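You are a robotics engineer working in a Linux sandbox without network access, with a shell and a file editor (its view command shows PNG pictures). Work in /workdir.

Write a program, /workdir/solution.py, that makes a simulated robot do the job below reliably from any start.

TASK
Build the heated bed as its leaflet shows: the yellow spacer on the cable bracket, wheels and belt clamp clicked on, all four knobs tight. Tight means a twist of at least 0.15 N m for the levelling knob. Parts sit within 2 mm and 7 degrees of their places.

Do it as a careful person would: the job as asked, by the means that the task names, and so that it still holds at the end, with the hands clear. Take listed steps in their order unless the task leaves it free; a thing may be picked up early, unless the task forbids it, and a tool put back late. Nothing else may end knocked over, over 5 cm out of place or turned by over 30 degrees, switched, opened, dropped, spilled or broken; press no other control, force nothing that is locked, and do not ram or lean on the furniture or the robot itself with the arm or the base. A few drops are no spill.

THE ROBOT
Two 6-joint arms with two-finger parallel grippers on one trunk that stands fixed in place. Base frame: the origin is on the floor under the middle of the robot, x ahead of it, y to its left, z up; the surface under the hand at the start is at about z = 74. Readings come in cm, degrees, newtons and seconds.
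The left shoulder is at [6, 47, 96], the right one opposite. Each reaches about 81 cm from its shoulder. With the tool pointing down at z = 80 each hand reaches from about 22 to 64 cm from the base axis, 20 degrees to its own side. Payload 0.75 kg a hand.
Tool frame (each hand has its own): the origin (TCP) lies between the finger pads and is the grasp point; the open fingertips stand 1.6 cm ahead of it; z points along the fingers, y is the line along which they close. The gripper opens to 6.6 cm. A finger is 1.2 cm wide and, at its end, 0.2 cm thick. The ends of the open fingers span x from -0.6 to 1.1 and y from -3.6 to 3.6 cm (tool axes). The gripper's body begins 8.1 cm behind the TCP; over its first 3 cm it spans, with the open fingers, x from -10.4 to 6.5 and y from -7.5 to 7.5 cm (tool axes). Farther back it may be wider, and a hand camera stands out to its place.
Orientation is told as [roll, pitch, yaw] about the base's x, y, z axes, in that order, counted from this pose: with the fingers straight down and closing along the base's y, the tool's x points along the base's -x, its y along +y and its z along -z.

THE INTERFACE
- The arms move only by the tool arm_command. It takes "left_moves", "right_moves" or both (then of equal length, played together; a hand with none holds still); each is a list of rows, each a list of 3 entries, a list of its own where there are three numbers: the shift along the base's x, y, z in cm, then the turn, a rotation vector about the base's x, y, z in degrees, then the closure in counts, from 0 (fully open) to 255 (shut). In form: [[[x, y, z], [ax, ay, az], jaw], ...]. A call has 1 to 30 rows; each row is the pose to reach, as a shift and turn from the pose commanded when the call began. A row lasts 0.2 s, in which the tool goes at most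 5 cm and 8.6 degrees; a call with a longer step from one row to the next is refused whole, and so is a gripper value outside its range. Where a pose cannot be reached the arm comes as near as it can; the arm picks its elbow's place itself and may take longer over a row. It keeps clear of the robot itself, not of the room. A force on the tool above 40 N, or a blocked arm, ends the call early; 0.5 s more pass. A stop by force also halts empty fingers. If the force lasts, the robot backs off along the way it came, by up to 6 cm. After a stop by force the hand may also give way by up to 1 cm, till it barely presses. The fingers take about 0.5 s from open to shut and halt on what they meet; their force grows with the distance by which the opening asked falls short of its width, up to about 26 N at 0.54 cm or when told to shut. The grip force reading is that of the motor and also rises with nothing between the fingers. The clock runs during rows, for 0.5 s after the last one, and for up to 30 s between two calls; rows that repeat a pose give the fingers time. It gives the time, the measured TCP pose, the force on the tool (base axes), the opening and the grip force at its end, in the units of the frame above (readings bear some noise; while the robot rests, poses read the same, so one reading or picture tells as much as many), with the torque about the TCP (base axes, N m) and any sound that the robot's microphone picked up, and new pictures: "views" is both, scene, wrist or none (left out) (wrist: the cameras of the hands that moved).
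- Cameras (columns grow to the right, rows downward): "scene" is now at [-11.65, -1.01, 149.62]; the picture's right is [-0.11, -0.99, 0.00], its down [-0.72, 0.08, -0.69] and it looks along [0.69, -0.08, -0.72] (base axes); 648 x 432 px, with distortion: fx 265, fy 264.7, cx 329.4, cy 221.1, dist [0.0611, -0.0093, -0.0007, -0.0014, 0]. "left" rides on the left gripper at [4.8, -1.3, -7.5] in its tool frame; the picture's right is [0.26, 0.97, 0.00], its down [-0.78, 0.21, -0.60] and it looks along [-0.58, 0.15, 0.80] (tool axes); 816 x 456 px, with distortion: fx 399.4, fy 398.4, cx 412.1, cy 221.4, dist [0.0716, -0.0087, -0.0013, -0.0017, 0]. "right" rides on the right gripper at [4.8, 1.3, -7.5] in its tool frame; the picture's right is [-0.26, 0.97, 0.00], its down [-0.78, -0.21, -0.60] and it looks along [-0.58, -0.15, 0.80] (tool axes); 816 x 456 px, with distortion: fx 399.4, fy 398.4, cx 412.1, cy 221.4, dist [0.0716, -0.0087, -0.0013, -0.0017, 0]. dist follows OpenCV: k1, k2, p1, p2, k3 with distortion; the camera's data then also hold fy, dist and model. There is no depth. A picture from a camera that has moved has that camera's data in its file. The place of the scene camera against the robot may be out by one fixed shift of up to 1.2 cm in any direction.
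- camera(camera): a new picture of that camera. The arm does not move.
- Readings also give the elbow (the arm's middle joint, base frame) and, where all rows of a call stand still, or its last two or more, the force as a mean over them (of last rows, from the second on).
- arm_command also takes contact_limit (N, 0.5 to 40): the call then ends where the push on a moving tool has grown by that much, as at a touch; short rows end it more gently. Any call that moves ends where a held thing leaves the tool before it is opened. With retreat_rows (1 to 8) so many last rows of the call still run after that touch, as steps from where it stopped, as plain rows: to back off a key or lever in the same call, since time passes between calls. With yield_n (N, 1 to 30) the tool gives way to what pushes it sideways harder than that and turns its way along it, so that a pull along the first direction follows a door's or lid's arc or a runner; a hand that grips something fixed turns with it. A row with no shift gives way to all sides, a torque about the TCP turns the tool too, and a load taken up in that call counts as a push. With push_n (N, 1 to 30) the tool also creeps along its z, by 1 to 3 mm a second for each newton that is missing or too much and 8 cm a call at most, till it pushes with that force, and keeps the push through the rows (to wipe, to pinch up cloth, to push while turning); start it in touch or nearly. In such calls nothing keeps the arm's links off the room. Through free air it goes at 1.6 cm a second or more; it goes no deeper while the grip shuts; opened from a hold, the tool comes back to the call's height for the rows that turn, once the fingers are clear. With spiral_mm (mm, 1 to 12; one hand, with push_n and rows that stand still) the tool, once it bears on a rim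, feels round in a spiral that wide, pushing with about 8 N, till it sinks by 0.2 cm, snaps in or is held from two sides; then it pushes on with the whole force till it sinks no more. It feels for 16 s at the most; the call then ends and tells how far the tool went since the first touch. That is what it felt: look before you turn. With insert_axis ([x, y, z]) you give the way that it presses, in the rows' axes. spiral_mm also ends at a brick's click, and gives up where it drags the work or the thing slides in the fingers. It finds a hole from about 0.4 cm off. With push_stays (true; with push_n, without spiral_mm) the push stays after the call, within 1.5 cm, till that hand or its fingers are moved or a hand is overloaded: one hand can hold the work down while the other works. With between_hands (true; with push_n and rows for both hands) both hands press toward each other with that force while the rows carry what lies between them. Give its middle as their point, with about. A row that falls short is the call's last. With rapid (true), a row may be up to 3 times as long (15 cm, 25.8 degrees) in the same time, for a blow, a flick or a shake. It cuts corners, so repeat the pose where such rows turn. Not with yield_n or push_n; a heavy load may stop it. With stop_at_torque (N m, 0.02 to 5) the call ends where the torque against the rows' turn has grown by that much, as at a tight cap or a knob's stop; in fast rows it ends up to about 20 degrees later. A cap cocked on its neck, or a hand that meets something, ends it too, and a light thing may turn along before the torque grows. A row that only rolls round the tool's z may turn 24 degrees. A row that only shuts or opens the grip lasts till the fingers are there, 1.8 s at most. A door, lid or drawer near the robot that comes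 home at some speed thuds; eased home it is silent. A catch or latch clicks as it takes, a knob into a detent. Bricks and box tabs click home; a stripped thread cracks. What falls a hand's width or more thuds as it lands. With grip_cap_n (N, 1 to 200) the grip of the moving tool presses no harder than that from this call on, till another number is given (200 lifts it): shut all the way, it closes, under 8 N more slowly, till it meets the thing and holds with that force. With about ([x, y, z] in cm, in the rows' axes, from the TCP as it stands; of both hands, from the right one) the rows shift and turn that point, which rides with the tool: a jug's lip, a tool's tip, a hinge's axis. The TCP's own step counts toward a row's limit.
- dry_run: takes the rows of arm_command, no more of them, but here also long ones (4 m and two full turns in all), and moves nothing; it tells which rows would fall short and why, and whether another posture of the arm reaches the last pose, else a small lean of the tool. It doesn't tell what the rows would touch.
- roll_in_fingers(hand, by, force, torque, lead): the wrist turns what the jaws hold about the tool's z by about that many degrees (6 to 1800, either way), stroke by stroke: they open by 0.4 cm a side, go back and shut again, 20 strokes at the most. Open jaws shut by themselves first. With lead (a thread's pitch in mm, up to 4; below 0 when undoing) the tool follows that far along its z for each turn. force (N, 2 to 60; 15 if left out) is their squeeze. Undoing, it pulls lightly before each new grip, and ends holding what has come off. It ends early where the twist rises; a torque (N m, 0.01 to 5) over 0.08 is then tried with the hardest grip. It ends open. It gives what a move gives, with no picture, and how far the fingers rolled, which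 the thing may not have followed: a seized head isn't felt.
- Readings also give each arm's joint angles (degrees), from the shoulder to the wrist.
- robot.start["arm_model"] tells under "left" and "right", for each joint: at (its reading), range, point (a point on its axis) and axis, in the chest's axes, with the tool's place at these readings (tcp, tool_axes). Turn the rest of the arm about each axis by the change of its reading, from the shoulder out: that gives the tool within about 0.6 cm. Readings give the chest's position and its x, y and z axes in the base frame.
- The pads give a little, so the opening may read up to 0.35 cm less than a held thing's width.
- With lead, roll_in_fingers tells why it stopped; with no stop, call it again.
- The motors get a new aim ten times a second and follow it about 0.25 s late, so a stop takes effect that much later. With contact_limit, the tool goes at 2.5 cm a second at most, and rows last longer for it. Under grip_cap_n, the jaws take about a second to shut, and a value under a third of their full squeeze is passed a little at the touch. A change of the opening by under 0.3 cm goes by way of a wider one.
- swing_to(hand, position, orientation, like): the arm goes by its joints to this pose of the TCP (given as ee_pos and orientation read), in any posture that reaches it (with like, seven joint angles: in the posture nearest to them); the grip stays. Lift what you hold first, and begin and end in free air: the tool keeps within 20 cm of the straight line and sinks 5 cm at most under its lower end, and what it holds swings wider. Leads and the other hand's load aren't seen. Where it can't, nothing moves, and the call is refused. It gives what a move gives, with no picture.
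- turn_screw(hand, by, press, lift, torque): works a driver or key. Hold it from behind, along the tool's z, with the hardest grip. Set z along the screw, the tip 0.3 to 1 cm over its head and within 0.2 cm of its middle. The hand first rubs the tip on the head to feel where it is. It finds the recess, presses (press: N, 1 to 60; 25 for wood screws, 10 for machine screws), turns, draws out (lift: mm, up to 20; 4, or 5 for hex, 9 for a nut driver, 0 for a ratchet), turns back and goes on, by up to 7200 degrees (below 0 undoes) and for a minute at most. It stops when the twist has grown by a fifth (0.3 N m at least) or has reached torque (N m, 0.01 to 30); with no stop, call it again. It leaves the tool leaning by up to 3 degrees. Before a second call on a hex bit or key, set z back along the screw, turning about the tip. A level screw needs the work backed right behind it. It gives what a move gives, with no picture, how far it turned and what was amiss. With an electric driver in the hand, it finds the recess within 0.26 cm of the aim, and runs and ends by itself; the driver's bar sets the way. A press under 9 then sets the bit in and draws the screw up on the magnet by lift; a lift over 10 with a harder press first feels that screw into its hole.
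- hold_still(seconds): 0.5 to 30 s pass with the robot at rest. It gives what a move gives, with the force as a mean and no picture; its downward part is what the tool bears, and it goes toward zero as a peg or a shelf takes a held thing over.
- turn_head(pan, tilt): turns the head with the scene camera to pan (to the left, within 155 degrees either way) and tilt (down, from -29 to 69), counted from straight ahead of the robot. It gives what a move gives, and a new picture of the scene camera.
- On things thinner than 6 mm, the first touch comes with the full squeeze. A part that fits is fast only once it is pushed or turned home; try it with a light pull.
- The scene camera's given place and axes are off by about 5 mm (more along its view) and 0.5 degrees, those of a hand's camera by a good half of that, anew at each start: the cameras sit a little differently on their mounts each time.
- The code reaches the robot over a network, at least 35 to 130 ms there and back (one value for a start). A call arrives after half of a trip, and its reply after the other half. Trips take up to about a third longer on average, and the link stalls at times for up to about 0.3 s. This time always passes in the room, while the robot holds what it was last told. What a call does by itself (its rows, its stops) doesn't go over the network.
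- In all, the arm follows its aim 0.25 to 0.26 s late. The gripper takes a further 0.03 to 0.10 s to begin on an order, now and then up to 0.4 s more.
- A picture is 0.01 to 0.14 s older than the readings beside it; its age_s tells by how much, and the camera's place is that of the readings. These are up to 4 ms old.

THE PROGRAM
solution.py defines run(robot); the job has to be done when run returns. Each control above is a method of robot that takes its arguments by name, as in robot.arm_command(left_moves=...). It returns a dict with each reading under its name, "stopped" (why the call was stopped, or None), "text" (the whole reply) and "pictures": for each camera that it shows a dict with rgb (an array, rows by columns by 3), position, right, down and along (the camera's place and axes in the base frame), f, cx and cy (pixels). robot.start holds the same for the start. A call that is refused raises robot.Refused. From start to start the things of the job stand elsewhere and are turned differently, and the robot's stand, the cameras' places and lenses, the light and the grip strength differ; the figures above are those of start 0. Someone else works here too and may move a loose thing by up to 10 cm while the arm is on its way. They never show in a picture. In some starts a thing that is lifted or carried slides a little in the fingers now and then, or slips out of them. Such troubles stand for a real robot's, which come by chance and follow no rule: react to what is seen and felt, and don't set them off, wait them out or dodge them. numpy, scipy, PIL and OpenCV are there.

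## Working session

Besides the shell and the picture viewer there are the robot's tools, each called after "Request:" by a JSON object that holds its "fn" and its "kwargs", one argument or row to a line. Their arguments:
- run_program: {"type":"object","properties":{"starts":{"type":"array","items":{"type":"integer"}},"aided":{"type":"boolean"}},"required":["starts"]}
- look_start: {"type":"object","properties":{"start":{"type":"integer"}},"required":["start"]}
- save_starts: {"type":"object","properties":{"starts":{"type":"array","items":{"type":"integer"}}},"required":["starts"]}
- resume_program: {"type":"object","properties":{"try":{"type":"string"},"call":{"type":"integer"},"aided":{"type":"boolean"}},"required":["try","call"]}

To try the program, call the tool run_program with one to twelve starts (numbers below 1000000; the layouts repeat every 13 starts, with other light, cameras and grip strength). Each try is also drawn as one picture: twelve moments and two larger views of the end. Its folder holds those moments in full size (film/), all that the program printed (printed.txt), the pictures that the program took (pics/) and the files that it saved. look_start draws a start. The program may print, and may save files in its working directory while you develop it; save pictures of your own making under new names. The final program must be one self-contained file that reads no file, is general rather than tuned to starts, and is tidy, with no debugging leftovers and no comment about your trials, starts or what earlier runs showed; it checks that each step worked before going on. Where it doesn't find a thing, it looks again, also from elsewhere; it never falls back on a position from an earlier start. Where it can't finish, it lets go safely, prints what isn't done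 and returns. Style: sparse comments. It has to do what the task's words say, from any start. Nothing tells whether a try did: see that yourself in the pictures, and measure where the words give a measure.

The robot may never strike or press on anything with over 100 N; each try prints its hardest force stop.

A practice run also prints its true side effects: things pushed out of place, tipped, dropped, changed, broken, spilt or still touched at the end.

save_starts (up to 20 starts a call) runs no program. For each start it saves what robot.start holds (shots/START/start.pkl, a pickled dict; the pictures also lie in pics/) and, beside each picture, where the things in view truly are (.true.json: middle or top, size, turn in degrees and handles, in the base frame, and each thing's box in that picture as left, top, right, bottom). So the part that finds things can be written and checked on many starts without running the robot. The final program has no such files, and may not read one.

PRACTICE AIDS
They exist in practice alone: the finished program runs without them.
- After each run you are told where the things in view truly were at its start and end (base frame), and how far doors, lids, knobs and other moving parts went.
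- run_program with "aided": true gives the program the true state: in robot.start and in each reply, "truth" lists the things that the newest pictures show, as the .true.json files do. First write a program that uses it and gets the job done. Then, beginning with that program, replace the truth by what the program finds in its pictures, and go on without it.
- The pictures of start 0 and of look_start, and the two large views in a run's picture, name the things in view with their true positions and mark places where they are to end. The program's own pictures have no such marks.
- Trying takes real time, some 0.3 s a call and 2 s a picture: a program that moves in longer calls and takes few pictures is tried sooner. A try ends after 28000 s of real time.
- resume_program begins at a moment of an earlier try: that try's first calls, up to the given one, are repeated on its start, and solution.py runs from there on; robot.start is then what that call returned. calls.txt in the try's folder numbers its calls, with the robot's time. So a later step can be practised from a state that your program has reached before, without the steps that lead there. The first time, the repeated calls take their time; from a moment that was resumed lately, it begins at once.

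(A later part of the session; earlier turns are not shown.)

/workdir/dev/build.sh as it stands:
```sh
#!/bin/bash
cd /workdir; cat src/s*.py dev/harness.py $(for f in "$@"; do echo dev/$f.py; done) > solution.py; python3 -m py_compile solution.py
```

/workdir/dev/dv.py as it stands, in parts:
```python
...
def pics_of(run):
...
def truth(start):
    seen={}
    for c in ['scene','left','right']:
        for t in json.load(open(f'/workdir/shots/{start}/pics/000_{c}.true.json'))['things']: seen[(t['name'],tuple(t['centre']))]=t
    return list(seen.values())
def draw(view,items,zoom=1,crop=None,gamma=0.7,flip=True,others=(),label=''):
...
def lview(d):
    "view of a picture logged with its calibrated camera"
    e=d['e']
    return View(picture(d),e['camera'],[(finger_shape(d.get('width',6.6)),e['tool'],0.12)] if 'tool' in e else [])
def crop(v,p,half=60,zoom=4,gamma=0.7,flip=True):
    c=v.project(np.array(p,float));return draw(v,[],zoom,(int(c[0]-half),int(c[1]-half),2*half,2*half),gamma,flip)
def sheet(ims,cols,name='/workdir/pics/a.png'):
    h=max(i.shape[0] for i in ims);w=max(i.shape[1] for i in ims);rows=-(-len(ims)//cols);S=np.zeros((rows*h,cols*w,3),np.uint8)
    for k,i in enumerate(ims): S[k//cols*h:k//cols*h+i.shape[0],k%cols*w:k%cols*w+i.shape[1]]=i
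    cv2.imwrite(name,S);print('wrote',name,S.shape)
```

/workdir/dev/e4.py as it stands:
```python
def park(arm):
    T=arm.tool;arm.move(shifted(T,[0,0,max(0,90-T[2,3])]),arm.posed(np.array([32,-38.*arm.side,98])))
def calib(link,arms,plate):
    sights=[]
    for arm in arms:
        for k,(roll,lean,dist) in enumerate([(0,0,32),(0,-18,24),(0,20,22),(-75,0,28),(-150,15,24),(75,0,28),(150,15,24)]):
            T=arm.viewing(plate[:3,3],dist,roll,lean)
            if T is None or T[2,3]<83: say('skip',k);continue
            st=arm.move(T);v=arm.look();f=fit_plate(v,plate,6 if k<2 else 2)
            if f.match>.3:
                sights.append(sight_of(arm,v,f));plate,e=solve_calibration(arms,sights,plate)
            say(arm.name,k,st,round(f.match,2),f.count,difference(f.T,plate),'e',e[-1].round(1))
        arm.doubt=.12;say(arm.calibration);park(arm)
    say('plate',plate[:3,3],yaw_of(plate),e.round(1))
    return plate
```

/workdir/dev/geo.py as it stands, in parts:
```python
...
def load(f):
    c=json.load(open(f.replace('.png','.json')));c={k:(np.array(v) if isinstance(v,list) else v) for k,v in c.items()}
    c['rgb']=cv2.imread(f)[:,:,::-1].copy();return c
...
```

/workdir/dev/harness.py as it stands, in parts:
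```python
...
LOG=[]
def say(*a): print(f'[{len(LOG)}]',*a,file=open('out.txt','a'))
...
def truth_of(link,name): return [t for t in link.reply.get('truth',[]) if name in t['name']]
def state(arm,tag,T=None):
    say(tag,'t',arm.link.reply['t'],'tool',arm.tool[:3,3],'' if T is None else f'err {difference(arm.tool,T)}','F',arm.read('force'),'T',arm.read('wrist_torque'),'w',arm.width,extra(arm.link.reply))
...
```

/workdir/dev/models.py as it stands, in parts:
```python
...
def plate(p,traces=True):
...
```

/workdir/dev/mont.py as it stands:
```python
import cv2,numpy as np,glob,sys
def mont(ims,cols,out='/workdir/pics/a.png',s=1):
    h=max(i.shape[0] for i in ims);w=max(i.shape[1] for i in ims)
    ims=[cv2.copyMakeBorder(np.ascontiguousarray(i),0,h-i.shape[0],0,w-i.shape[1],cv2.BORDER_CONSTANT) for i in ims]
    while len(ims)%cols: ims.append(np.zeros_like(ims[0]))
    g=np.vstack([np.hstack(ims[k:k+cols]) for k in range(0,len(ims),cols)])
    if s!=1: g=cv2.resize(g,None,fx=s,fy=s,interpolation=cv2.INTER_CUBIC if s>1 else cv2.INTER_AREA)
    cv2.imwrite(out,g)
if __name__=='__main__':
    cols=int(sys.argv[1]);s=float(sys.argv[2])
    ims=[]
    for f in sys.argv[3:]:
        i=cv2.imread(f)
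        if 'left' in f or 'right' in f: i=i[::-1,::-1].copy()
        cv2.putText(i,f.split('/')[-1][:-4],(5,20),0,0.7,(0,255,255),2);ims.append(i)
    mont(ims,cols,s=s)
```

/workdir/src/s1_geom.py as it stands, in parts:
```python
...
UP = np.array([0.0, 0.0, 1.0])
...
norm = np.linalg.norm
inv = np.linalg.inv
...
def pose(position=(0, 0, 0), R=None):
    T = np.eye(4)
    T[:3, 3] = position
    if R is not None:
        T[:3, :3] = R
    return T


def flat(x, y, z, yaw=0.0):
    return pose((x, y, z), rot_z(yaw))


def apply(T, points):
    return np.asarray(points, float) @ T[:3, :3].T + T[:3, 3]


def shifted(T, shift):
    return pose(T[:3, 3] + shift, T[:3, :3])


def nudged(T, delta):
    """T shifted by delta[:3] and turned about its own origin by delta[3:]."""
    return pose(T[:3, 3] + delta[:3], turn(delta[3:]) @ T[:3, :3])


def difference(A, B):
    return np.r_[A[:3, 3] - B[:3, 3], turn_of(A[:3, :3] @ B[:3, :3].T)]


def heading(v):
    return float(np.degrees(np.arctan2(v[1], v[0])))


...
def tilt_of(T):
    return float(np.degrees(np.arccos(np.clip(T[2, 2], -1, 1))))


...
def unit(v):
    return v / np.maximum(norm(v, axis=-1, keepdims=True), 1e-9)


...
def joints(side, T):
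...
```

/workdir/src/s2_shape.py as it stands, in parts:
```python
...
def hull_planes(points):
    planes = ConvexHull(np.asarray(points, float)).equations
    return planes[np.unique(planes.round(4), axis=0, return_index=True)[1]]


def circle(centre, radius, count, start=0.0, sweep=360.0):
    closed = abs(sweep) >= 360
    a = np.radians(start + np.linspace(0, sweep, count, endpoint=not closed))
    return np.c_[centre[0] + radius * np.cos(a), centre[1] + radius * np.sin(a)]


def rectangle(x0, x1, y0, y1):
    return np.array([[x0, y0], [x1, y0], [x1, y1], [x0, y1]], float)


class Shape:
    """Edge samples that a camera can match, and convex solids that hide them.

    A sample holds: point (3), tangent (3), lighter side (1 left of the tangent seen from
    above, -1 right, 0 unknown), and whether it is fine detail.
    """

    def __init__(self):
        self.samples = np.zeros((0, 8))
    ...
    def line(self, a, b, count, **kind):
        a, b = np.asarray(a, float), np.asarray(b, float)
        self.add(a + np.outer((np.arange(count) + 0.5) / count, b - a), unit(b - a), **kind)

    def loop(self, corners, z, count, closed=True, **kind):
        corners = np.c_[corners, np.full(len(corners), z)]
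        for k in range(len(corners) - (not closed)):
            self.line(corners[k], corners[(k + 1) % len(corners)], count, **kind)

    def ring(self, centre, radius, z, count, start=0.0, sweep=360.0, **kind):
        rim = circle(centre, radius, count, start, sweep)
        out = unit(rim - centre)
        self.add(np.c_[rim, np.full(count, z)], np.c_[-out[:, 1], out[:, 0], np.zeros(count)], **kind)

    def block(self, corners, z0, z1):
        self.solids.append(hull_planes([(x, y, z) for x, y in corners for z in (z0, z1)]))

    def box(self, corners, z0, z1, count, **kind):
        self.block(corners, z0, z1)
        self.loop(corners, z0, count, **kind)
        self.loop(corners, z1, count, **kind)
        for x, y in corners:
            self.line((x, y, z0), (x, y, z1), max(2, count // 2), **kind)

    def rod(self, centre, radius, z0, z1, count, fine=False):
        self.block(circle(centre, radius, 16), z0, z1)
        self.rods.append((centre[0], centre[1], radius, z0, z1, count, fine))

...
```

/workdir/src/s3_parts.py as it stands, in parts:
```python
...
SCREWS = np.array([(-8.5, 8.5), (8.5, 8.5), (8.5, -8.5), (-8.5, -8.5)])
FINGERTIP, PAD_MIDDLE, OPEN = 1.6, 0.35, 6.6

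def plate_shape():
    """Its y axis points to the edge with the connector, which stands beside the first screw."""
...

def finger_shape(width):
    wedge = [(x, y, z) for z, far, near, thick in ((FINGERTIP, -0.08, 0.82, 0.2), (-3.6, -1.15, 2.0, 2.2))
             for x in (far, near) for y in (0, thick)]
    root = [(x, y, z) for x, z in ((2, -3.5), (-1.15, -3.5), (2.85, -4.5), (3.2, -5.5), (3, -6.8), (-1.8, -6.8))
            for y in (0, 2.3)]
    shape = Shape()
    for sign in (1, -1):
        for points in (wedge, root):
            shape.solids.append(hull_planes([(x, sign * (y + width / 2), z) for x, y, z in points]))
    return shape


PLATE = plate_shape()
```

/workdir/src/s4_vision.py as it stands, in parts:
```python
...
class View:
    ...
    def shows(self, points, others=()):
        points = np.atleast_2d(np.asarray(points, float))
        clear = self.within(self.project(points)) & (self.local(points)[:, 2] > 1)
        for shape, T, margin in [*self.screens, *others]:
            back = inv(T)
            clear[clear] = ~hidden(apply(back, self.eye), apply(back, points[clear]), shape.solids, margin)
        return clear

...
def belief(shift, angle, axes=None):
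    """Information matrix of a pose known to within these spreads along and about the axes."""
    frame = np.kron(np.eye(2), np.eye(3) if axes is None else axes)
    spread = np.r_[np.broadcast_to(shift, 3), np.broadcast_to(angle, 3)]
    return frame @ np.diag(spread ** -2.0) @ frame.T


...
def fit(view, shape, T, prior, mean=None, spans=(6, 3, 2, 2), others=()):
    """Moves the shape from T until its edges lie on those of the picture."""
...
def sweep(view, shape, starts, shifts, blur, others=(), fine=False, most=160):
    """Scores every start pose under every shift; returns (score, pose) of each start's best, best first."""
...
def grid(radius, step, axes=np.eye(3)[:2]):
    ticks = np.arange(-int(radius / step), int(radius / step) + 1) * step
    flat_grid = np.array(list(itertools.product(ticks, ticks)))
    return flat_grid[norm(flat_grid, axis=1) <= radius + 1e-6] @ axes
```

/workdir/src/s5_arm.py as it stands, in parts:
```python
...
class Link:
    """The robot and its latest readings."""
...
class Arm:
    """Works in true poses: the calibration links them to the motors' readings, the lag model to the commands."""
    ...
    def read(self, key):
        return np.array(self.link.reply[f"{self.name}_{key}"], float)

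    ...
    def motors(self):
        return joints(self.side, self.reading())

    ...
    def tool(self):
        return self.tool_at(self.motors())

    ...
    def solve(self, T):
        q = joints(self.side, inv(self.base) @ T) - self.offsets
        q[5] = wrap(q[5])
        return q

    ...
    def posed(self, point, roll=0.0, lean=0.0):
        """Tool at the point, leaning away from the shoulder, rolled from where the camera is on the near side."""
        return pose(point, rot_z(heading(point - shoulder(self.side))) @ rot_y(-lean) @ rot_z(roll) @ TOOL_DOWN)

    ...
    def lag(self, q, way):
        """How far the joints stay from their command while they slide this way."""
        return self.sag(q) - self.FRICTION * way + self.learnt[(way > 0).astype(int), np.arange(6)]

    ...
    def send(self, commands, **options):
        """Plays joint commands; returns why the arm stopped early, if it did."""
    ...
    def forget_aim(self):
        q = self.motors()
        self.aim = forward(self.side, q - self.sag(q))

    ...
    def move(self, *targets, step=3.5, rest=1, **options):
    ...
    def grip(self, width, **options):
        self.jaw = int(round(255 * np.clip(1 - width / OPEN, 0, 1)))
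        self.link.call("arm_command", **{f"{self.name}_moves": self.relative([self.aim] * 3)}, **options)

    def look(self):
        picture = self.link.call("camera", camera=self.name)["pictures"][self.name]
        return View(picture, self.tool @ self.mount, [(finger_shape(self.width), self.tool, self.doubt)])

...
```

View /workdir/pics/a.png

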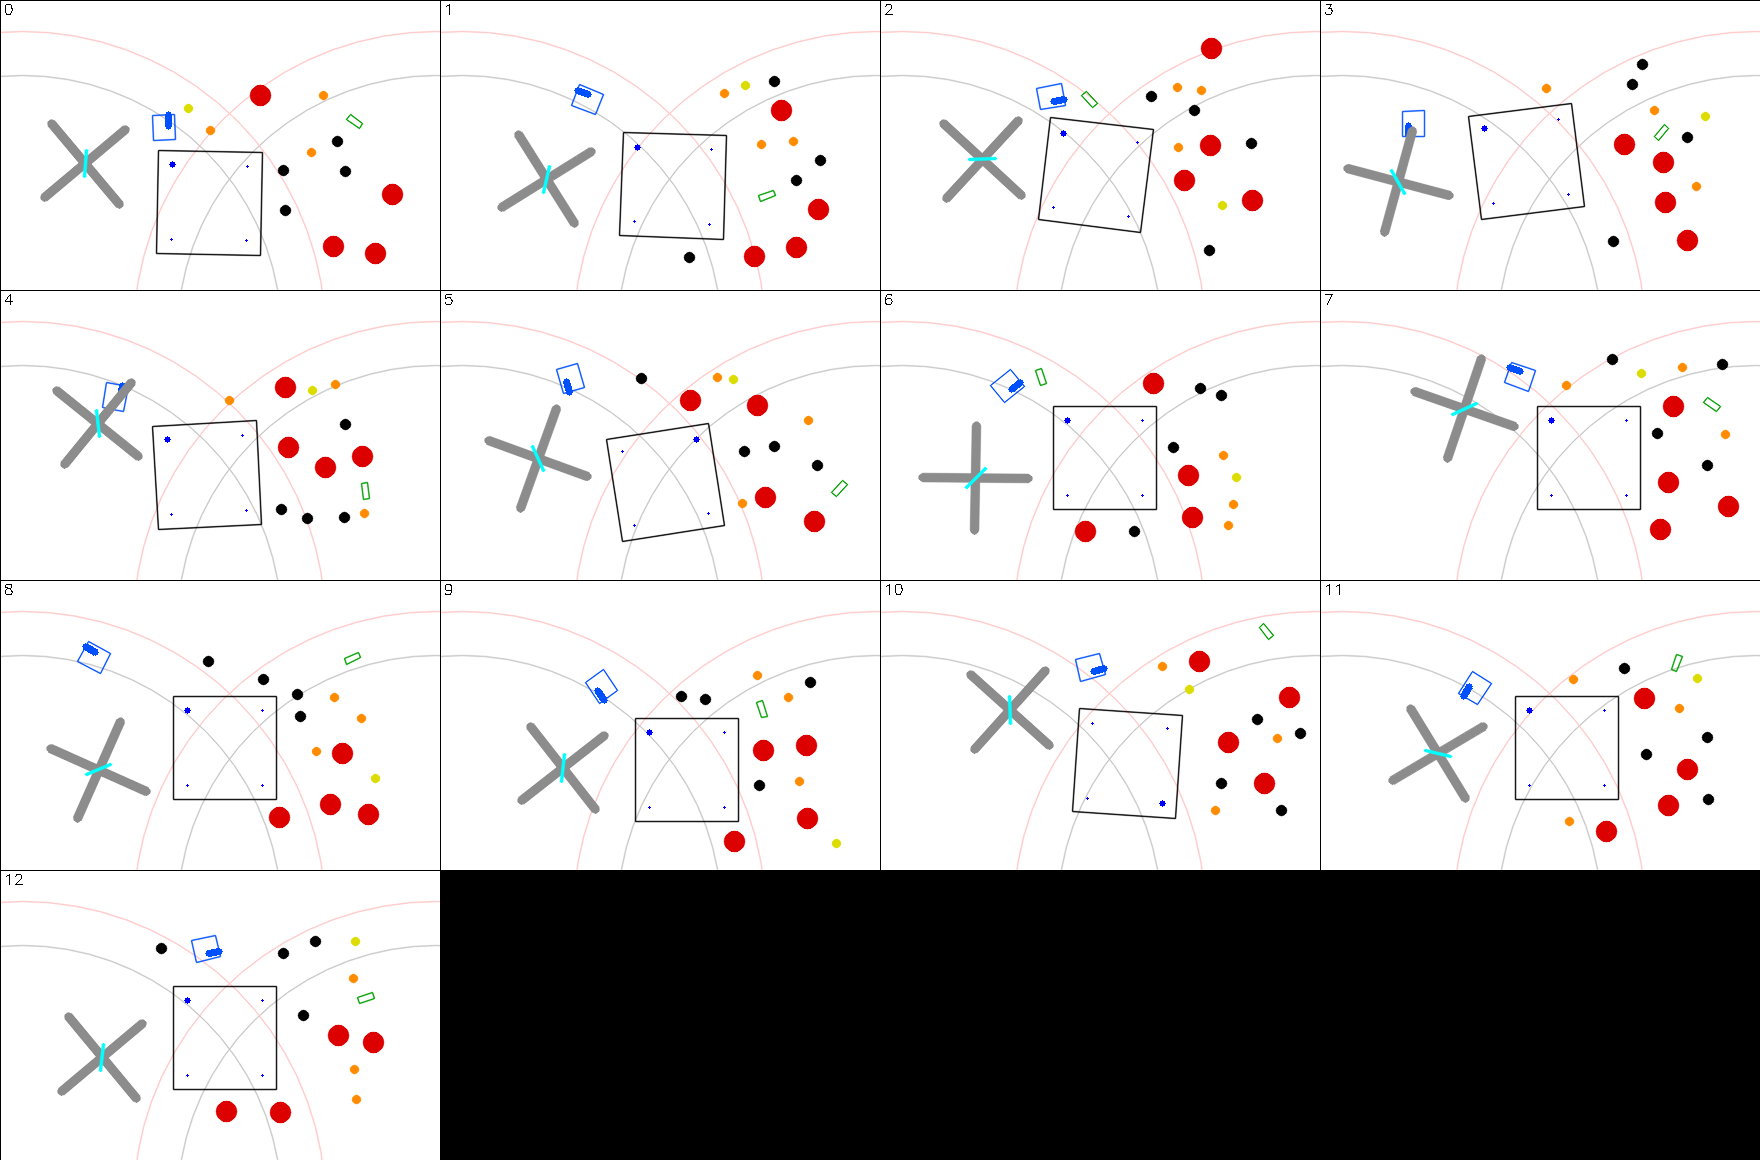

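```bash
cd /workdir && python3 - <<'E'
s=open('src/s2_shape.py').read()
s=s.replace('''    def rod(self, centre, radius, z0, z1, count, fine=False):
        self.block(circle(centre, radius, 16), z0, z1)
''','''    def rod(self, centre, radius, z0, z1, count, fine=False):
        self.block(circle(centre, radius, 20), z0, z1)
''')
s=s.replace('''class Shape:''','''def rounded(before, centre, radius, after):
    """The outline from one corner round a disc, anticlockwise, to another corner."""
    first, last = (heading(p - centre) + sign * np.degrees(np.arccos(radius / norm(p - centre)))
                   for p, sign in ((np.array(before), 1), (np.array(after), -1)))
    return np.vstack([before, circle(centre, radius, 9, first, (last - first) % 360), after])


class Shape:''')
open('src/s2_shape.py','w').write(s)
s=open('src/s3_parts.py').read()
s=s.replace('''FINGERTIP,''','''STUDS = np.array([(-3.1, 4.0), (3.1, 4.0), (3.1, -4.0), (-3.1, -4.0)])
CARRIAGE_TOP, STUD_SHOULDER, STUD_TOP, PIN_TOP = 0.4, 1.1, 2.1, 1.1
FINGERTIP,''',1)
s=s.replace('''def finger_shape''','''def carriage_shape():
    """The two pins stand on its y axis."""
    shape = Shape()
    arm = rounded((4.78, 3.11), SCREWS[1], 1.18, (3.9, 5.58))
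    mirrors = np.sign(SCREWS)
    shape.block(np.vstack([arm[[0, -1]] * mirror for mirror in mirrors]), 0, CARRIAGE_TOP)
    for mirror, screw, stud in zip(mirrors, SCREWS, STUDS):
        shape.block(arm * mirror, 0, CARRIAGE_TOP)
        shape.loop(arm[:2] * mirror, CARRIAGE_TOP, 12, closed=False)
        shape.loop(arm[1:-1] * mirror, CARRIAGE_TOP, 1, closed=False)
        shape.loop(arm[-2:] * mirror, CARRIAGE_TOP, 12, closed=False)
        shape.ring(screw, 0.25, CARRIAGE_TOP, 8, fine=True)
        shape.box(circle(stud, 0.53, 6), CARRIAGE_TOP, STUD_SHOULDER, 1, fine=True)
        shape.rod(stud, 0.24, STUD_SHOULDER, STUD_TOP - 0.1, 4, fine=True)
    for sign in (1, -1):
        shape.loop(arm[0] * [[sign, 1], [sign, -1]], CARRIAGE_TOP, 12, closed=False)
        shape.loop(arm[-1] * [[1, sign], [-1, sign]], CARRIAGE_TOP, 14, closed=False)
        shape.rod((0, 1.1 * sign), 0.145, CARRIAGE_TOP, PIN_TOP - 0.1, 3, fine=True)
    return shape


def bracket_shape():
    """Its origin is the hole; mounted, its axes are those of the plate."""
    shape = Shape()
    outline = np.vstack([rounded((1.4, 2.1), np.zeros(2), 1.0, (4.0, 0.1)), (4.0, 2.1)])
    shape.block(outline, 0, 0.3)
    shape.block(rectangle(1.6, 3.8, 2.1, 4.8), 0, 0.3)
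    for z in (0, 0.3):
        shape.loop(outline[:2], z, 6, closed=False)
        shape.loop(outline[1:-2], z, 1, closed=False)
        shape.loop(outline[-3:], z, 7, closed=False)
        shape.line((2.0, 4.8, z), (3.4, 4.8, z), 3)
    shape.ring((0, 0), 0.225, 0.3, 10, fine=True)
    shape.loop(rectangle(1.86, 3.55, 0.55, 1.64), 0.3, 4)
    for x in (1.6, 3.4):
        shape.box(rectangle(x, x + 0.4, 2.2, 4.8), 0, 1.4, 3)
    return shape


def spacer_shape(height):
    shape = Shape()
    shape.rod((0, 0), 0.785, 0, height, 7)
    shape.ring((0, 0), 0.78, 0.02, 28)
    shape.ring((0, 0), 0.78, height, 28)
    shape.ring((0, 0), 0.225, height, 12, fine=True, light=-1)
    return shape


def wheel_shape():
    shape = Shape()
    shape.rod((0, 0), 1.2, 0.21, 0.79, 3)
    shape.block(circle((0, 0), 1.0, 20), 0, 1.0)
    for radius, z in ((1.0, 0), (1.2, 0.21), (1.2, 0.79), (1.0, 1.0)):
        shape.ring((0, 0), radius, z, 24)
    shape.ring((0, 0), 0.77, 1.0, 32, light=1)
    shape.ring((0, 0), 0.23, 1.0, 12, fine=True, light=-1)
    return shape


def clamp_shape():
    shape = Shape()
    shape.box(rectangle(-0.7, 0.7, -1.8, 1.8), 0, 0.8, 5)
    for x in (-0.7, 0.13):
        shape.box(rectangle(x, x + 0.57, -1.8, 1.8), 0.8, 1.4, 5)
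    return shape


def knob_shape():
    shape = Shape()
    lobes = circle((0, 0), 2.25 + 0.13 * np.cos(np.arange(48) * np.pi / 2), 48)
    shape.loop(lobes, 1.4, 2)
    shape.block(circle((0, 0), 2.12, 20), 0, 1.4)
    shape.ring((0, 0), 0.395, 1.4, 16, fine=True)
    shape.ring((0, 0), 0.235, 1.4, 12, fine=True, light=-1)
    return shape


def finger_shape''')
s=s.replace('''PLATE = plate_shape()
''','''PLATE = plate_shape()
SHAPES=dict(carriage=carriage_shape(),bracket=bracket_shape(),short=spacer_shape(1.5),tall=spacer_shape(1.8),wheel=wheel_shape(),clamp=clamp_shape(),knob=knob_shape())
''')
open('src/s3_parts.py','w').write(s)
E
cat > dev/e6.py <<'E'
def main(robot):
    link=Link(robot);L,R=Arm(link,'left'),Arm(link,'right')
    t=truth_of(link,'plate')[0];plate=flat(*t['centre'][:2],74,t['yaw'])
    park(R);plate=calib(link,[L,R],plate)
    pickle.dump((plate,[{k:v for k,v in a.__dict__.items() if k!='link'} for a in (L,R)]),open('state.pkl','wb'));say('CHECK',len(LOG))
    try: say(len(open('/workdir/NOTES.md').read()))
    except Exception as e: say(e)
E
dev/build.sh e4 e6; cd dev; python3 -c "
from dv import *
for t in truth(4): print(t['name'],t['centre'],t['yaw'],t['tilt'])"
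```

```text
heated bed plate [40.0, 5.0, 75.8] -87.0 0
cable bracket [57.8, 25.9, 74.7] -100.0 0
short bed spacer [59.3, -18.8, 74.7] -122.0 0
tall bed spacer [57.1, -0.1, 74.9] -177.0 0
tall bed spacer [60.6, -24.1, 74.9] 1.0 0
tall bed spacer [31.3, -30.8, 74.9] 91.0 0
bed carriage [51.8, 29.9, 75.9] 96.0 4
rail wheel [51.5, -26.4, 74.5] -92.0 0
rail wheel [30.4, -26.1, 74.5] 99.0 0
rail wheel [30.2, -17.8, 74.5] 9.0 0
rail wheel [32.2, -11.8, 74.5] -177.0 0
belt clamp [36.4, -31.0, 74.7] 96.0 0
levelling knob [59.9, -12.7, 74.7] 52.0 0
levelling knob [41.7, -21.9, 74.7] 46.0 0
levelling knob [46.4, -13.5, 74.7] -65.0 0
levelling knob [44.3, -30.2, 74.7] 67.0 0
```

Request:
{"fn": "run_program", "kwargs": {
  "starts": [0],
  "aided": true
}}

```text
start 0: the program ran to its end; ended at 75 s after 36 calls; force stops 0; side effects: none; picture: runs/009_start0/film.png
truly, at the start (base frame, cm): heated bed plate middle [36.0, 4.5, 75.8], turned -91.0 degrees; cable bracket middle [53.1, 14.9, 74.7], turned -87.0 degrees; short bed spacer middle [57.4, 9.3, 74.7], turned -109.0 degrees; tall bed spacer middle [60.5, -21.3, 74.9], turned -31.0 degrees; tall bed spacer middle [52.4, 4.3, 74.9], turned 23.0 degrees; tall bed spacer middle [47.5, -18.6, 74.9], turned -135.0 degrees; bed carriage middle [44.9, 32.7, 76.2], turned -95.0 degrees; rail wheel middle [43.4, -12.3, 74.5], turned -124.0 degrees; rail wheel middle [34.3, -12.8, 74.5], turned 86.0 degrees; rail wheel middle [49.9, -24.7, 74.5], turned -108.0 degrees; rail wheel middle [43.2, -26.3, 74.5], turned -156.0 degrees; belt clamp middle [54.5, -28.5, 74.7], turned -38.0 degrees; levelling knob middle [26.0, -23.7, 74.7], turned -173.0 degrees; levelling knob middle [24.5, -33.2,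 74.7], turned 155.0 degrees; levelling knob middle [60.3, -7.2, 74.7], turned 77.0 degrees; levelling knob middle [37.8, -37.1, 74.7], turned -100.0 degrees
truly, at the end (base frame, cm): heated bed plate middle [36.0, 4.5, 75.8], turned -91.0 degrees; cable bracket middle [53.1, 14.9, 74.7], turned -87.0 degrees; short bed spacer middle [57.4, 9.3, 74.7], turned -109.0 degrees; tall bed spacer middle [60.5, -21.3, 74.9], turned -31.0 degrees; tall bed spacer middle [52.4, 4.3, 74.9], turned 23.0 degrees; tall bed spacer middle [47.5, -18.6, 74.9], turned -135.0 degrees; bed carriage middle [44.9, 32.7, 76.2], turned -95.0 degrees; rail wheel middle [43.4, -12.3, 74.5], turned -124.0 degrees; rail wheel middle [34.3, -12.8, 74.5], turned 86.0 degrees; rail wheel middle [49.9, -24.7, 74.5], turned -108.0 degrees; rail wheel middle [43.2, -26.3, 74.5], turned -156.0 degrees; belt clamp middle [54.5, -28.5, 74.7], turned -38.0 degrees; levelling knob middle [26.0, -23.7, 74.7], turned -173.0 degrees; levelling knob middle [24.5, -33.2, 74.7], turned 155.0 degrees; levelling knob middle [60.3, -7.2, 74.7], turned 77.0 degrees; levelling knob middle [37.8, -37.1, 74.7], turned -100.0 degrees
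```

```bash
cd /workdir && tail -4 runs/009_start0/out.txt | cut -c1-200; tail -3 runs/009_start0/calls.txt | cut -c1-150; head -3 runs/009_start0/calls.txt | cut -c1-150; ls runs/009_start0 | grep -v '^p0'
```

```text
[33] [-1.26 -0.17  0.45  2.37 -0.98  3.45  0.28  0.01 -0.38  0.09 -0.3   0.05  0.03 -0.01  0.04]
[36] plate [36.46  4.52 74.  ] -90.4105872665251 [0.9 1.2 1.4 1.9 2.1 0.5 0.8 1.3 2.3 1.1 1.8 2.5 1.8 1.8]
[36] CHECK 36
[36] 3198
34 69.6 s arm_command
35 74.3 s arm_command
36 75.1 s arm_command
1 2.0 s arm_command
2 4.6 s arm_command
3 4.6 s camera
calls.txt
film
film.png
log.pkl
out.txt
pics
printed.txt
solution.py
state.pkl
```

```bash
cd /workdir && cat >> dev/e4.py <<'E'
def restore(robot,run):
    link=Link(robot);plate,ds=pickle.load(open(f'/workdir/runs/{run}/state.pkl','rb'));arms=[]
    for d in ds:
        a=Arm.__new__(Arm);a.__dict__.update(d);a.link=link;arms.append(a)
    return link,arms[0],arms[1],plate
def land(arm,T,lift=1.5,bias=None,wiggle=(1,0,1,1,0,1),depth=0,**opt):
    bias=np.zeros(6) if bias is None else bias
    q=arm.solve(T);top=arm.solve(shifted(T,lift*UP));way=np.array([1,1,1,1,np.sign(q[4]-top[4]),1.])
    w=1.4*np.array(wiggle);end=arm.solve(shifted(T,-depth*UP))
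    pts=[top-w,top-w,top-w/2,top]+[top+(end-top)*s for s in np.linspace(0,1,int((lift+depth)/.5)+1)[1:]]
    cmds=[p-arm.lag(p,way)-bias for p in pts]
    for c in cmds[:4]: c[[1,4]]-=2*arm.FRICTION[[1,4]]*way[[1,4]]
    arm.way=way;return arm.send(cmds+cmds[-1:],**opt)
def settle(arm,T,tol=.1,tries=4,lift=1.5):
    bias=np.zeros(6);w=(1,0,1,1,0,1)
    for k in range(tries):
        land(arm,T,lift,bias,w);e=arm.motors()-arm.solve(T);d=difference(arm.tool,T);say('  land',d,'q',e)
        if norm(d[:2])<tol and abs(d[2])<1.5*tol: break
        w=np.array([1,0,1,1,0,1])*(np.abs(e)>[.05,0,.15,.12,0,.3]);bias+=.8*e*np.maximum(w,[0,1,0,0,1,0])
    return bias
def locate(arm,shape,T,radius=1.0,yaws=(0,)):
    v=arm.look();T=sweep(v,shape,[nudged(T,[0,0,0,0,0,a]) for a in yaws],grid(radius,.05),1.5)[0][1]
    return fit(v,shape,T,belief([.5,.5,.1],[.3,.3,5]),spans=(4,3,2,2))
def in_hand(arm,shape,held):
    v=arm.look();T=arm.tool@held;ax=arm.tool[:3,:3]
    T=sweep(v,shape,[T],grid(.5,.04,ax.T[:2]),1.5)[0][1]
    f=fit(v,shape,T,belief([.3,.3,.3],[2,3,3],ax),spans=(4,3,2,2));return v,f
E
cat > dev/e7.py <<'E'
def main(robot):
    link,L,R,plate=restore(robot,'009_start0');S=SHAPES['tall']
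    P=flat(47.9,-18.6,74);G=lambda P:R.posed(P[:3,3]+[0,0,1.85])@pose((-.25,0,0))
    R.move(shifted(G(P),[0,0,10]),shifted(G(P),[0,0,4]));f=locate(R,S,P);P=pose(np.r_[f.T[:2,3],74]);say('found',f.T[:3,3],f.match)
    R.grip(3.4);settle(R,G(P),.15);state(R,'at',G(P));R.grip(0);state(R,'gripped');held=inv(R.tool)@P
    R.move(shifted(G(P),[0,0,6]));state(R,'lifted')
    v,f=in_hand(R,S,held);say('held',difference(inv(R.tool)@f.T,held),f.match,f.count);held=inv(R.tool)@f.T
    def over(z,off):
        s=apply(plate,np.r_[SCREWS[1],z])+np.r_[off,0];T=R.posed(s);return shifted(T,s-apply(T,held[:3,3]))
    def tip(): return apply(inv(plate)@R.tool,held[:3,3])-np.r_[SCREWS[1],0]
    R.move(over(6,[0,0]));v=R.look();f=fit(v,PLATE,plate,belief(.15,.3),spans=(4,3,2,2),others=[(S,R.tool@held,.1)]);say('plate',apply(f.T,np.r_[SCREWS[1],3.6])-apply(plate,np.r_[SCREWS[1],3.6]),f.match,f.count)
    for off in ([0,0],[.2,0],[0,.2],[-.3,0]):
        settle(R,over(3.9,off),.1,3);say('hover',tip())
        R.send([joints(1,R.aim)]*2,push_n=8,spiral_mm=4);state(R,'spiral');say(tip(),'tilt',tilt_of(R.tool@held))
        R.forget_aim();R.move(shifted(R.tool,[0,0,3]),over(6,[0,0]),step=1);state(R,'out')
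        v,f=in_hand(R,S,held);say('held',difference(inv(R.tool)@f.T,held),f.match,f.count);held=inv(R.tool)@f.T
    bias=settle(R,over(3.9,[0,0]),.07,4)
    for off in ([0,0],[0,0],[.07,0],[-.07,0],[0,.07],[0,-.07],[.15,0],[-.15,0],[0,.15],[0,-.15]):
        land(R,over(3.9,off),1.5,bias,depth=1.3);say('peck',off,tip(),R.read('force'))
        R.move(over(5.4,off),step=.6)
    v,f=in_hand(R,S,held);say('held',difference(inv(R.tool)@f.T,held),f.match,f.count);R.grip(3)
E
dev/build.sh e4 e7
```

```text
(no output)
```

Request:
{"fn": "resume_program", "kwargs": {
  "try": "009_start0",
  "call": 36
}}

```text
start 0: the program ran to its end; ended at 207 s after 56 calls; force stops 0; side effects: none; picture: runs/010_start0/film.png
truly, at the start (base frame, cm): heated bed plate middle [36.0, 4.5, 75.8], turned -91.0 degrees; cable bracket middle [53.1, 14.9, 74.7], turned -87.0 degrees; short bed spacer middle [57.4, 9.3, 74.7], turned -109.0 degrees; tall bed spacer middle [60.5, -21.3, 74.9], turned -31.0 degrees; tall bed spacer middle [52.4, 4.3, 74.9], turned 23.0 degrees; tall bed spacer middle [47.5, -18.6, 74.9], turned -135.0 degrees; bed carriage middle [44.9, 32.7, 76.2], turned -95.0 degrees; rail wheel middle [43.4, -12.3, 74.5], turned -124.0 degrees; rail wheel middle [34.3, -12.8, 74.5], turned 86.0 degrees; rail wheel middle [49.9, -24.7, 74.5], turned -108.0 degrees; rail wheel middle [43.2, -26.3, 74.5], turned -156.0 degrees; belt clamp middle [54.5, -28.5, 74.7], turned -38.0 degrees; levelling knob middle [26.0, -23.7, 74.7], turned -173.0 degrees; levelling knob middle [24.5, -33.2, 74.7], turned 155.0 degrees; levelling knob middle [60.3, -7.2, 74.7], turned 77.0 degrees; levelling knob middle [37.8, -37.1, 74.7], turned -100.0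 degrees
truly, at the end (base frame, cm): heated bed plate middle [35.6, 4.1, 75.8], turned -93.0 degrees; cable bracket middle [53.1, 14.9, 74.7], turned -87.0 degrees; short bed spacer middle [57.4, 9.3, 74.7], turned -109.0 degrees; tall bed spacer middle [52.4, 4.3, 74.9], turned 23.0 degrees; tall bed spacer middle [44.3, -4.0, 75.2], turned -113.0 degrees; bed carriage middle [44.9, 32.7, 76.2], turned -95.0 degrees; rail wheel middle [43.4, -12.3, 74.5], turned -124.0 degrees; rail wheel middle [34.3, -12.8, 74.5], turned 86.0 degrees; rail wheel middle [49.9, -24.7, 74.5], turned -108.0 degrees; rail wheel middle [43.2, -26.3, 74.5], turned -156.0 degrees; belt clamp middle [54.5, -28.5, 74.7], turned -38.0 degrees; levelling knob middle [26.0, -23.7, 74.7], turned -173.0 degrees; levelling knob middle [24.5, -33.2, 74.7], turned 155.0 degrees; levelling knob middle [60.3, -7.2, 74.7], turned 77.0 degrees; levelling knob middle [37.8, -37.1, 74.7], turned -100.0 degrees; green lead middle [32.4, 49.0, 74.3]
```

```bash
cd /workdir && cut -c1-420 runs/010*/out.txt
```

```text
[2] found [ 47.87 -18.84  74.  ] 0.8684437210374151
[4]   land [-0.05 -0.04 -0.15 -0.23  0.02 -0.01] q [ 0.07  0.14  0.05 -0.22 -0.05  0.21]
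[4] at t 82.0 tool [ 48.02 -18.74  75.7 ] err [-0.05 -0.04 -0.15 -0.23  0.02 -0.01] F [ 0.4 -0.8  2. ] T [-0.08  0.06  0.1 ] w 3.4 
[5] gripped t 83.3 tool [ 47.99 -18.71  75.63]  F [-0.7 -1.4  0.9] T [-0.03 -0.02  0.02] w 1.47 
[6] lifted t 84.7 tool [ 47.98 -18.7   81.57]  F [ 1.1  1.5 -3.6] T [ 0.08 -0.04 -0.09] w 1.45 
[7] held [-0.2  -0.08  0.61 -1.84  3.06  0.09] 0.7478825886135679 21
[9] plate [-0.06 -0.2  -0.06] 0.4909392504127634 181
[10]   land [ 0.06 -0.01 -0.06 -0.19 -0.14 -0.32] q [ 0.03  0.2  -0.27 -0.23  0.12  0.4 ]
[10] hover [0.02 0.06 3.84]
[11] spiral t 93.6 tool [44.79 -4.1  75.92]  F [0.1 0.4 2. ] T [ 0.   -0.06  0.04] w 1.45 the right tool went since the first touch: [-0.1, -0.1, -3.23] | stopped in row 2 (right hand): it sank and bears again, or is held from two sides; the commanded pose is now the measured one
[11] [ 0.12  0.   -0.32] tilt 3.488519712053325
[12] out t 96.0 tool [44.68 -4.02 81.92]  F [ 0.4  1.1 -3.3] T [ 0.05 -0.15 -0.09] w 1.45 
[13] held [-0.04 -0.03  0.15  0.65  1.32 -0.14] 0.7129012609982803 21
[14]   land [ 0.02 -0.13  0.04 -0.09  0.3  -0.36] q [-0.16  0.03 -0.12  0.17  0.36  0.16]
[15]   land [-0.01  0.02  0.01  0.11 -0.25 -0.18] q [ 0.06 -0.26  0.5  -0.12 -0.49  0.27]
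[15] hover [-0.03  0.2   3.91]
[16] spiral t 118.5 tool [45.08 -3.91 79.14]  F [1.9 3.1 8.8] T [-0.03  0.15 -0.01] w 1.43 the right tool went since the first touch: [0.09, 0.04, -0.09]
[16] [-0.13  0.37  2.74] tilt 3.3617865814119607
[17] out t 120.2 tool [44.46 -4.55 81.33]  F [ 1.2  2.3 -1.7] T [ 0.04 -0.01  0.13] w 1.43 
[18] held [ 0.25  0.06 -0.6  -1.94 -3.18  0.36] 0.42107329934135834 21
[19]   land [-0.33 -0.5  -0.52 -1.17  1.05 -0.71] q [-0.09  0.27  0.51  0.    0.8   0.62]
[20]   land [-0.14 -0.23 -0.56 -0.33  0.47 -0.16] q [-0.1   0.18  0.74  0.14 -0.36  0.03]
[21]   land [-0.08 -0.04 -0.48 -0.06  0.01 -0.07] q [ 0.05  0.15  0.63 -0.04 -0.74  0.12]
[21] hover [-0.16 -0.08  3.42]
[22] spiral t 137.1 tool [44.94 -3.26 75.98]  F [-0.1  0.5  1.6] T [ 0.05 -0.03  0.  ] w 1.43 the right tool went since the first touch: [0.09, 0.43, -3.14] | stopped in row 2 (right hand): it sank and bears again, or is held from two sides; the commanded pose is now the measured one
[22] [-0.59 -0.02  0.19] tilt 3.3963737262077194
[23] out t 139.2 tool [44.84 -3.84 81.59]  F [ 9.6 12.8 -3.4] T [ 0.07 -0.04 -0.07] w 1.43 
[24] held [ 0.14  0.03 -0.27  4.18  3.52 -0.65] 0.6700372253368266 17
[25]   land [ 0.1  -0.19  0.05 -0.06 -0.   -0.17] q [-0.19 -0.24  0.38 -0.04 -0.09 -0.01]
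[26]   land [ 0.03 -0.06 -0.18 -0.16  0.21 -0.36] q [-0.08  0.35 -0.35  0.06  0.26  0.27]
[27]   land [-0.05  0.1   0.11  0.29 -0.02 -0.28] q [ 0.04 -0.22  0.24  0.19 -0.25  0.28]
[27] hover [-0.1  -0.35  4.  ]
[28] spiral t 150.9 tool [44.64 -3.61 75.97]  F [0.8 1.1 2.5] T [ 0.04  0.01 -0.04] w 1.43 the right tool went since the first touch: [-0.09, 0.0, -3.14] | stopped in row 2 (right hand): it sank and bears again, or is held from two sides; the commanded pose is now the measured one
[28] [-0.18 -0.42  0.44] tilt 3.9052695734329848
[29] out t 153.1 tool [45.1  -3.8  81.54]  F [ 3.2  4.6 -3.9] T [ 0.11 -0.06 -0.1 ] w 1.43 
[30] held [ 0.02  0.    0.   -0.02  3.06  0.05] 0.8759504133214887 14
[31]   land [ 0.13 -0.09  0.07 -0.05  0.01 -0.21] q [-0.14  0.1  -0.34 -0.03  0.28  0.07]
[32]   land [ 0.08 -0.07 -0.07  0.22  0.04 -0.24] q [-0.16 -0.11  0.36  0.18 -0.39  0.04]
[33]   land [-0.08 -0.02  0.01 -0.27  0.05  0.1 ] q [ 0.09  0.04 -0.1  -0.15  0.29  0.02]
[34]   land [-0.    0.05 -0.04  0.07  0.17 -0.21] q [-0.03  0.22 -0.37  0.17  0.21  0.15]
[35] peck [0, 0] [ 0.06 -0.02  2.57] [-1.8 -2.5  2.4]
[37] peck [0, 0] [-0.02  0.07  2.67] [1.3 0.  2.8]
[39] peck [0.07, 0] [0.01 0.04 2.56] [-2.6 -3.   2.9]
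[41] peck [-0.07, 0] [-0.1  -0.11  2.65] [-0.4  1.1  2.7]
[43] peck [0, 0.07] [-0.14 -0.07  2.62] [1.1 0.1 1.9]
[45] peck [0, -0.07] [ 0.12 -0.05  2.49] [-2.2 -4.1  2.8]
[47] peck [0.15, 0] [-0.1   0.12  2.62] [0.8 0.5 2.3]
[49] peck [-0.15, 0] [ 0.02 -0.24  2.5 ] [-1.  -1.7  1.9]
[51] peck [0, 0.15] [-0.17 -0.06  2.56] [1.7 1.4 2.7]
[53] peck [0, -0.15] [0.09 0.06 2.7 ] [0.8 1.4 2.6]
[55] held [-0.01 -0.    0.03 -0.12  0.19  0.04] 0.8636181785301301 13
```

```bash
cd /workdir/dev && python3 - <<'E'
from dv import *
P=pics_of('010');print([d['i'] for d in P])
ims=[]
for d in P[1:3]+P[4:5]:
    v=lview(d);ims.append(draw(v,[],1))
    if len(ims)==1:
        tool=d['e']['tool'];ims.append(crop(v,apply(tool,[.3,0,1]),114,2))
sheet(ims,2)
E
```

```text
[1, 6, 8, 12, 17, 23, 29, 54]
wrote /workdir/pics/a.png (912, 1632, 3)
```

View /workdir/pics/a.png

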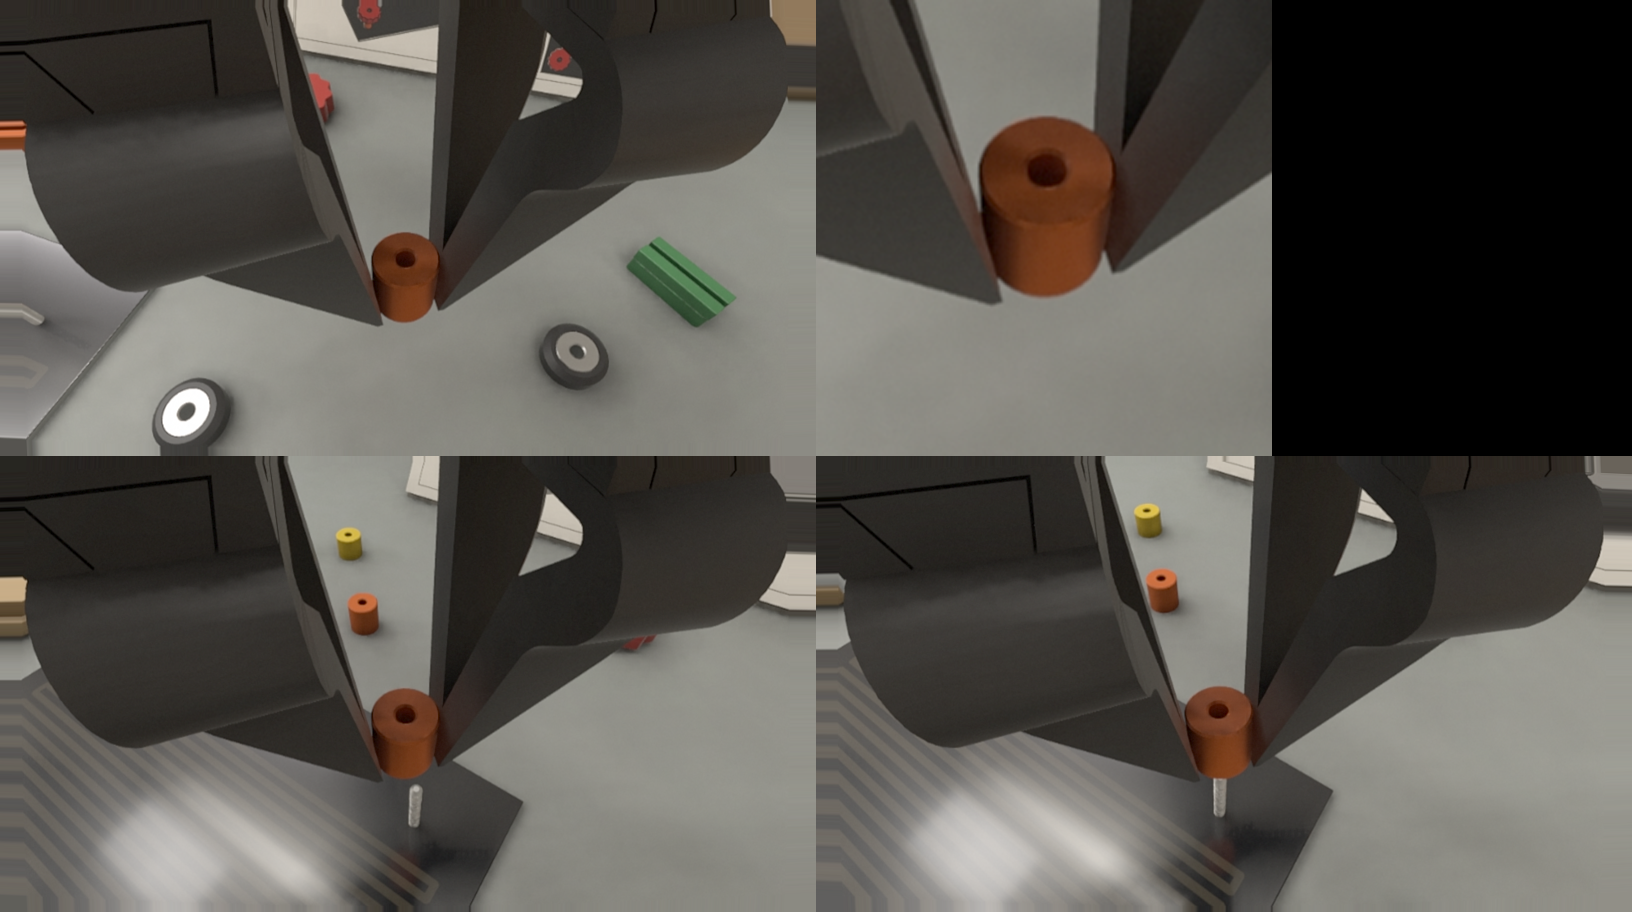

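```bash
cd /workdir/dev && cat >> dv.py <<'E'
def mask_of(v,z=30):
    u,w=np.meshgrid(np.arange(v.size[0]),np.arange(v.size[1]));p=np.c_[(np.c_[u.ravel(),w.ravel()]-v.K[:2,2])/v.K[[0,1],[0,1]],np.ones(u.size)]*z
    return v.shows(apply(v.camera,p)).reshape(u.shape)
def outline(im,m,col=(0,0,255),flip=True):
    m=m[::-1,::-1] if flip else m
    cv2.drawContours(im,cv2.findContours(np.ascontiguousarray(m).astype(np.uint8),cv2.RETR_LIST,cv2.CHAIN_APPROX_NONE)[0],-1,col,1);return im
E
python3 - <<'E'
from dv import *
P=pics_of('010');ims=[]
for d in P[:2]:
    v=lview(d);v.screens=[(s,T,0) for s,T,m in v.screens];ims.append(outline(draw(v,[],1),mask_of(v)));print(d['width'],d['e']['mount'])
sheet(ims,2)
E
```

```text
6.6 [[-0.257 -0.772 -0.581  5.102]
 [ 0.967 -0.206 -0.153  1.263]
 [-0.001 -0.601  0.799 -7.826]
 [ 0.     0.     0.     1.   ]]
1.45 [[-0.257 -0.772 -0.581  5.102]
 [ 0.967 -0.206 -0.153  1.263]
 [-0.001 -0.601  0.799 -7.826]
 [ 0.     0.     0.     1.   ]]
wrote /workdir/pics/a.png (456, 1632, 3)
```

View /workdir/pics/a.png

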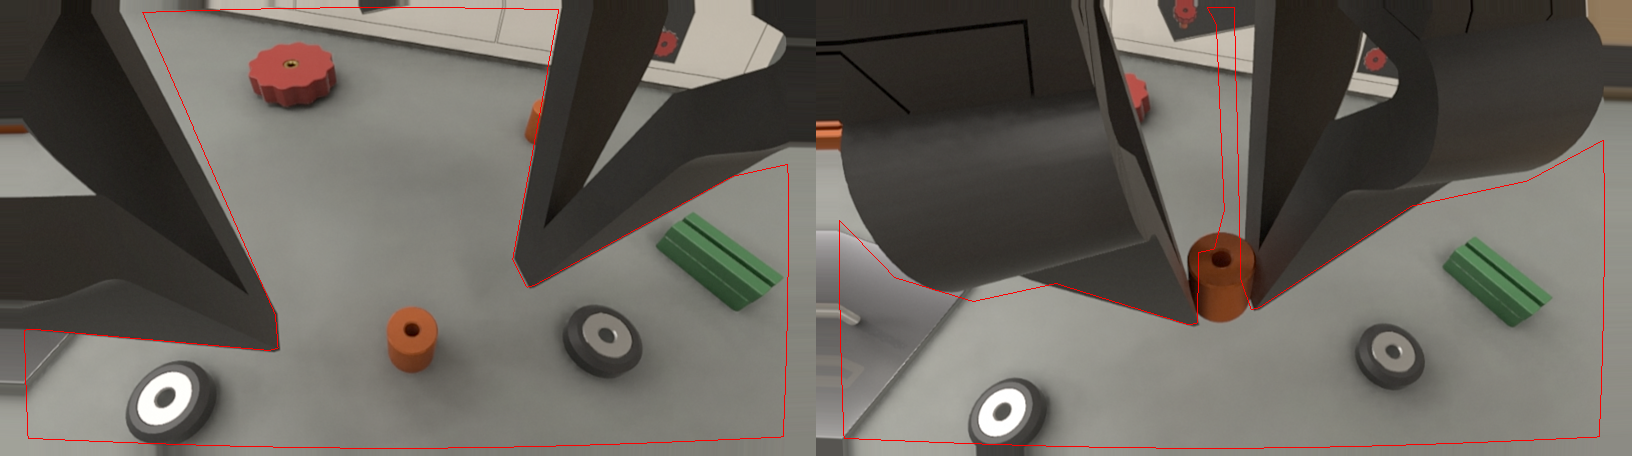

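```bash
cd /workdir/dev && python3 - <<'E'
from dv import *
P=pics_of('010');m=P[0]['e']['mount'];v=lview(P[0])
def plane(a,b,sg,w):
    d=[m[:3,:3]@np.r_[(np.array([815-p[0],455-p[1]])-v.K[:2,2])/v.K[[0,1],[0,1]],1] for p in (a,b)]
    n=unit(np.cross(*d));e=m[:3,3]-[0,sg*w/2,0];return n*[1,sg,1],n@e
pl=[plane((275,312),(110,0),1,6.6),plane((515,258),(560,0),-1,6.6),plane((432,235),(440,0),-1,1.55),plane((372,285),(288,0),1,1.55)]
for z in (1.6,0,-2,-3.6):
    A=np.array([n[:2] for n,c in pl]);b=np.array([c-n[2]*z for n,c in pl])
    s=np.linalg.lstsq(A[:3],b[:3],rcond=None)[0];print(z,s,A@s-b)
def build(w,far,inner,near,rin):
    wedge=[(x,y,1.6) for x in(-.08,.82) for y in (0,.2)]+[(x,y,-3.6) for x in (far,near) for y in (inner,2.2)]
    root=[(x,y,z) for x,z in ((2,-3.5),(-1.15,-3.5),(2.85,-4.5),(3.2,-5.5),(3,-6.8),(-1.8,-6.8)) for y in (rin,2.3)]
    s=Shape()
    for sg in (1,-1):
        for p in (wedge,root): s.solids.append(hull_planes([(x,sg*(y+w/2),z) for x,y,z in p]))
    return s
ims=[]
for d in P[:2]:
    v=lview(d);v.screens=[(build(d['width'],-1.5,.45,2.0,.75),d['e']['tool'],0)];ims.append(outline(draw(v,[],1),mask_of(v)))
sheet(ims,2)
E
```

```text
1.6 [ 0.04  -0.008] [-0.072 -0.002 -0.07  -0.076]
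0 [-0.596  0.164] [-0.055 -0.001 -0.054 -0.098]
-2 [-1.391  0.38 ] [-0.035 -0.001 -0.035 -0.125]
-3.6 [-2.027  0.552] [-0.019 -0.    -0.019 -0.146]
wrote /workdir/pics/a.png (456, 1632, 3)
```

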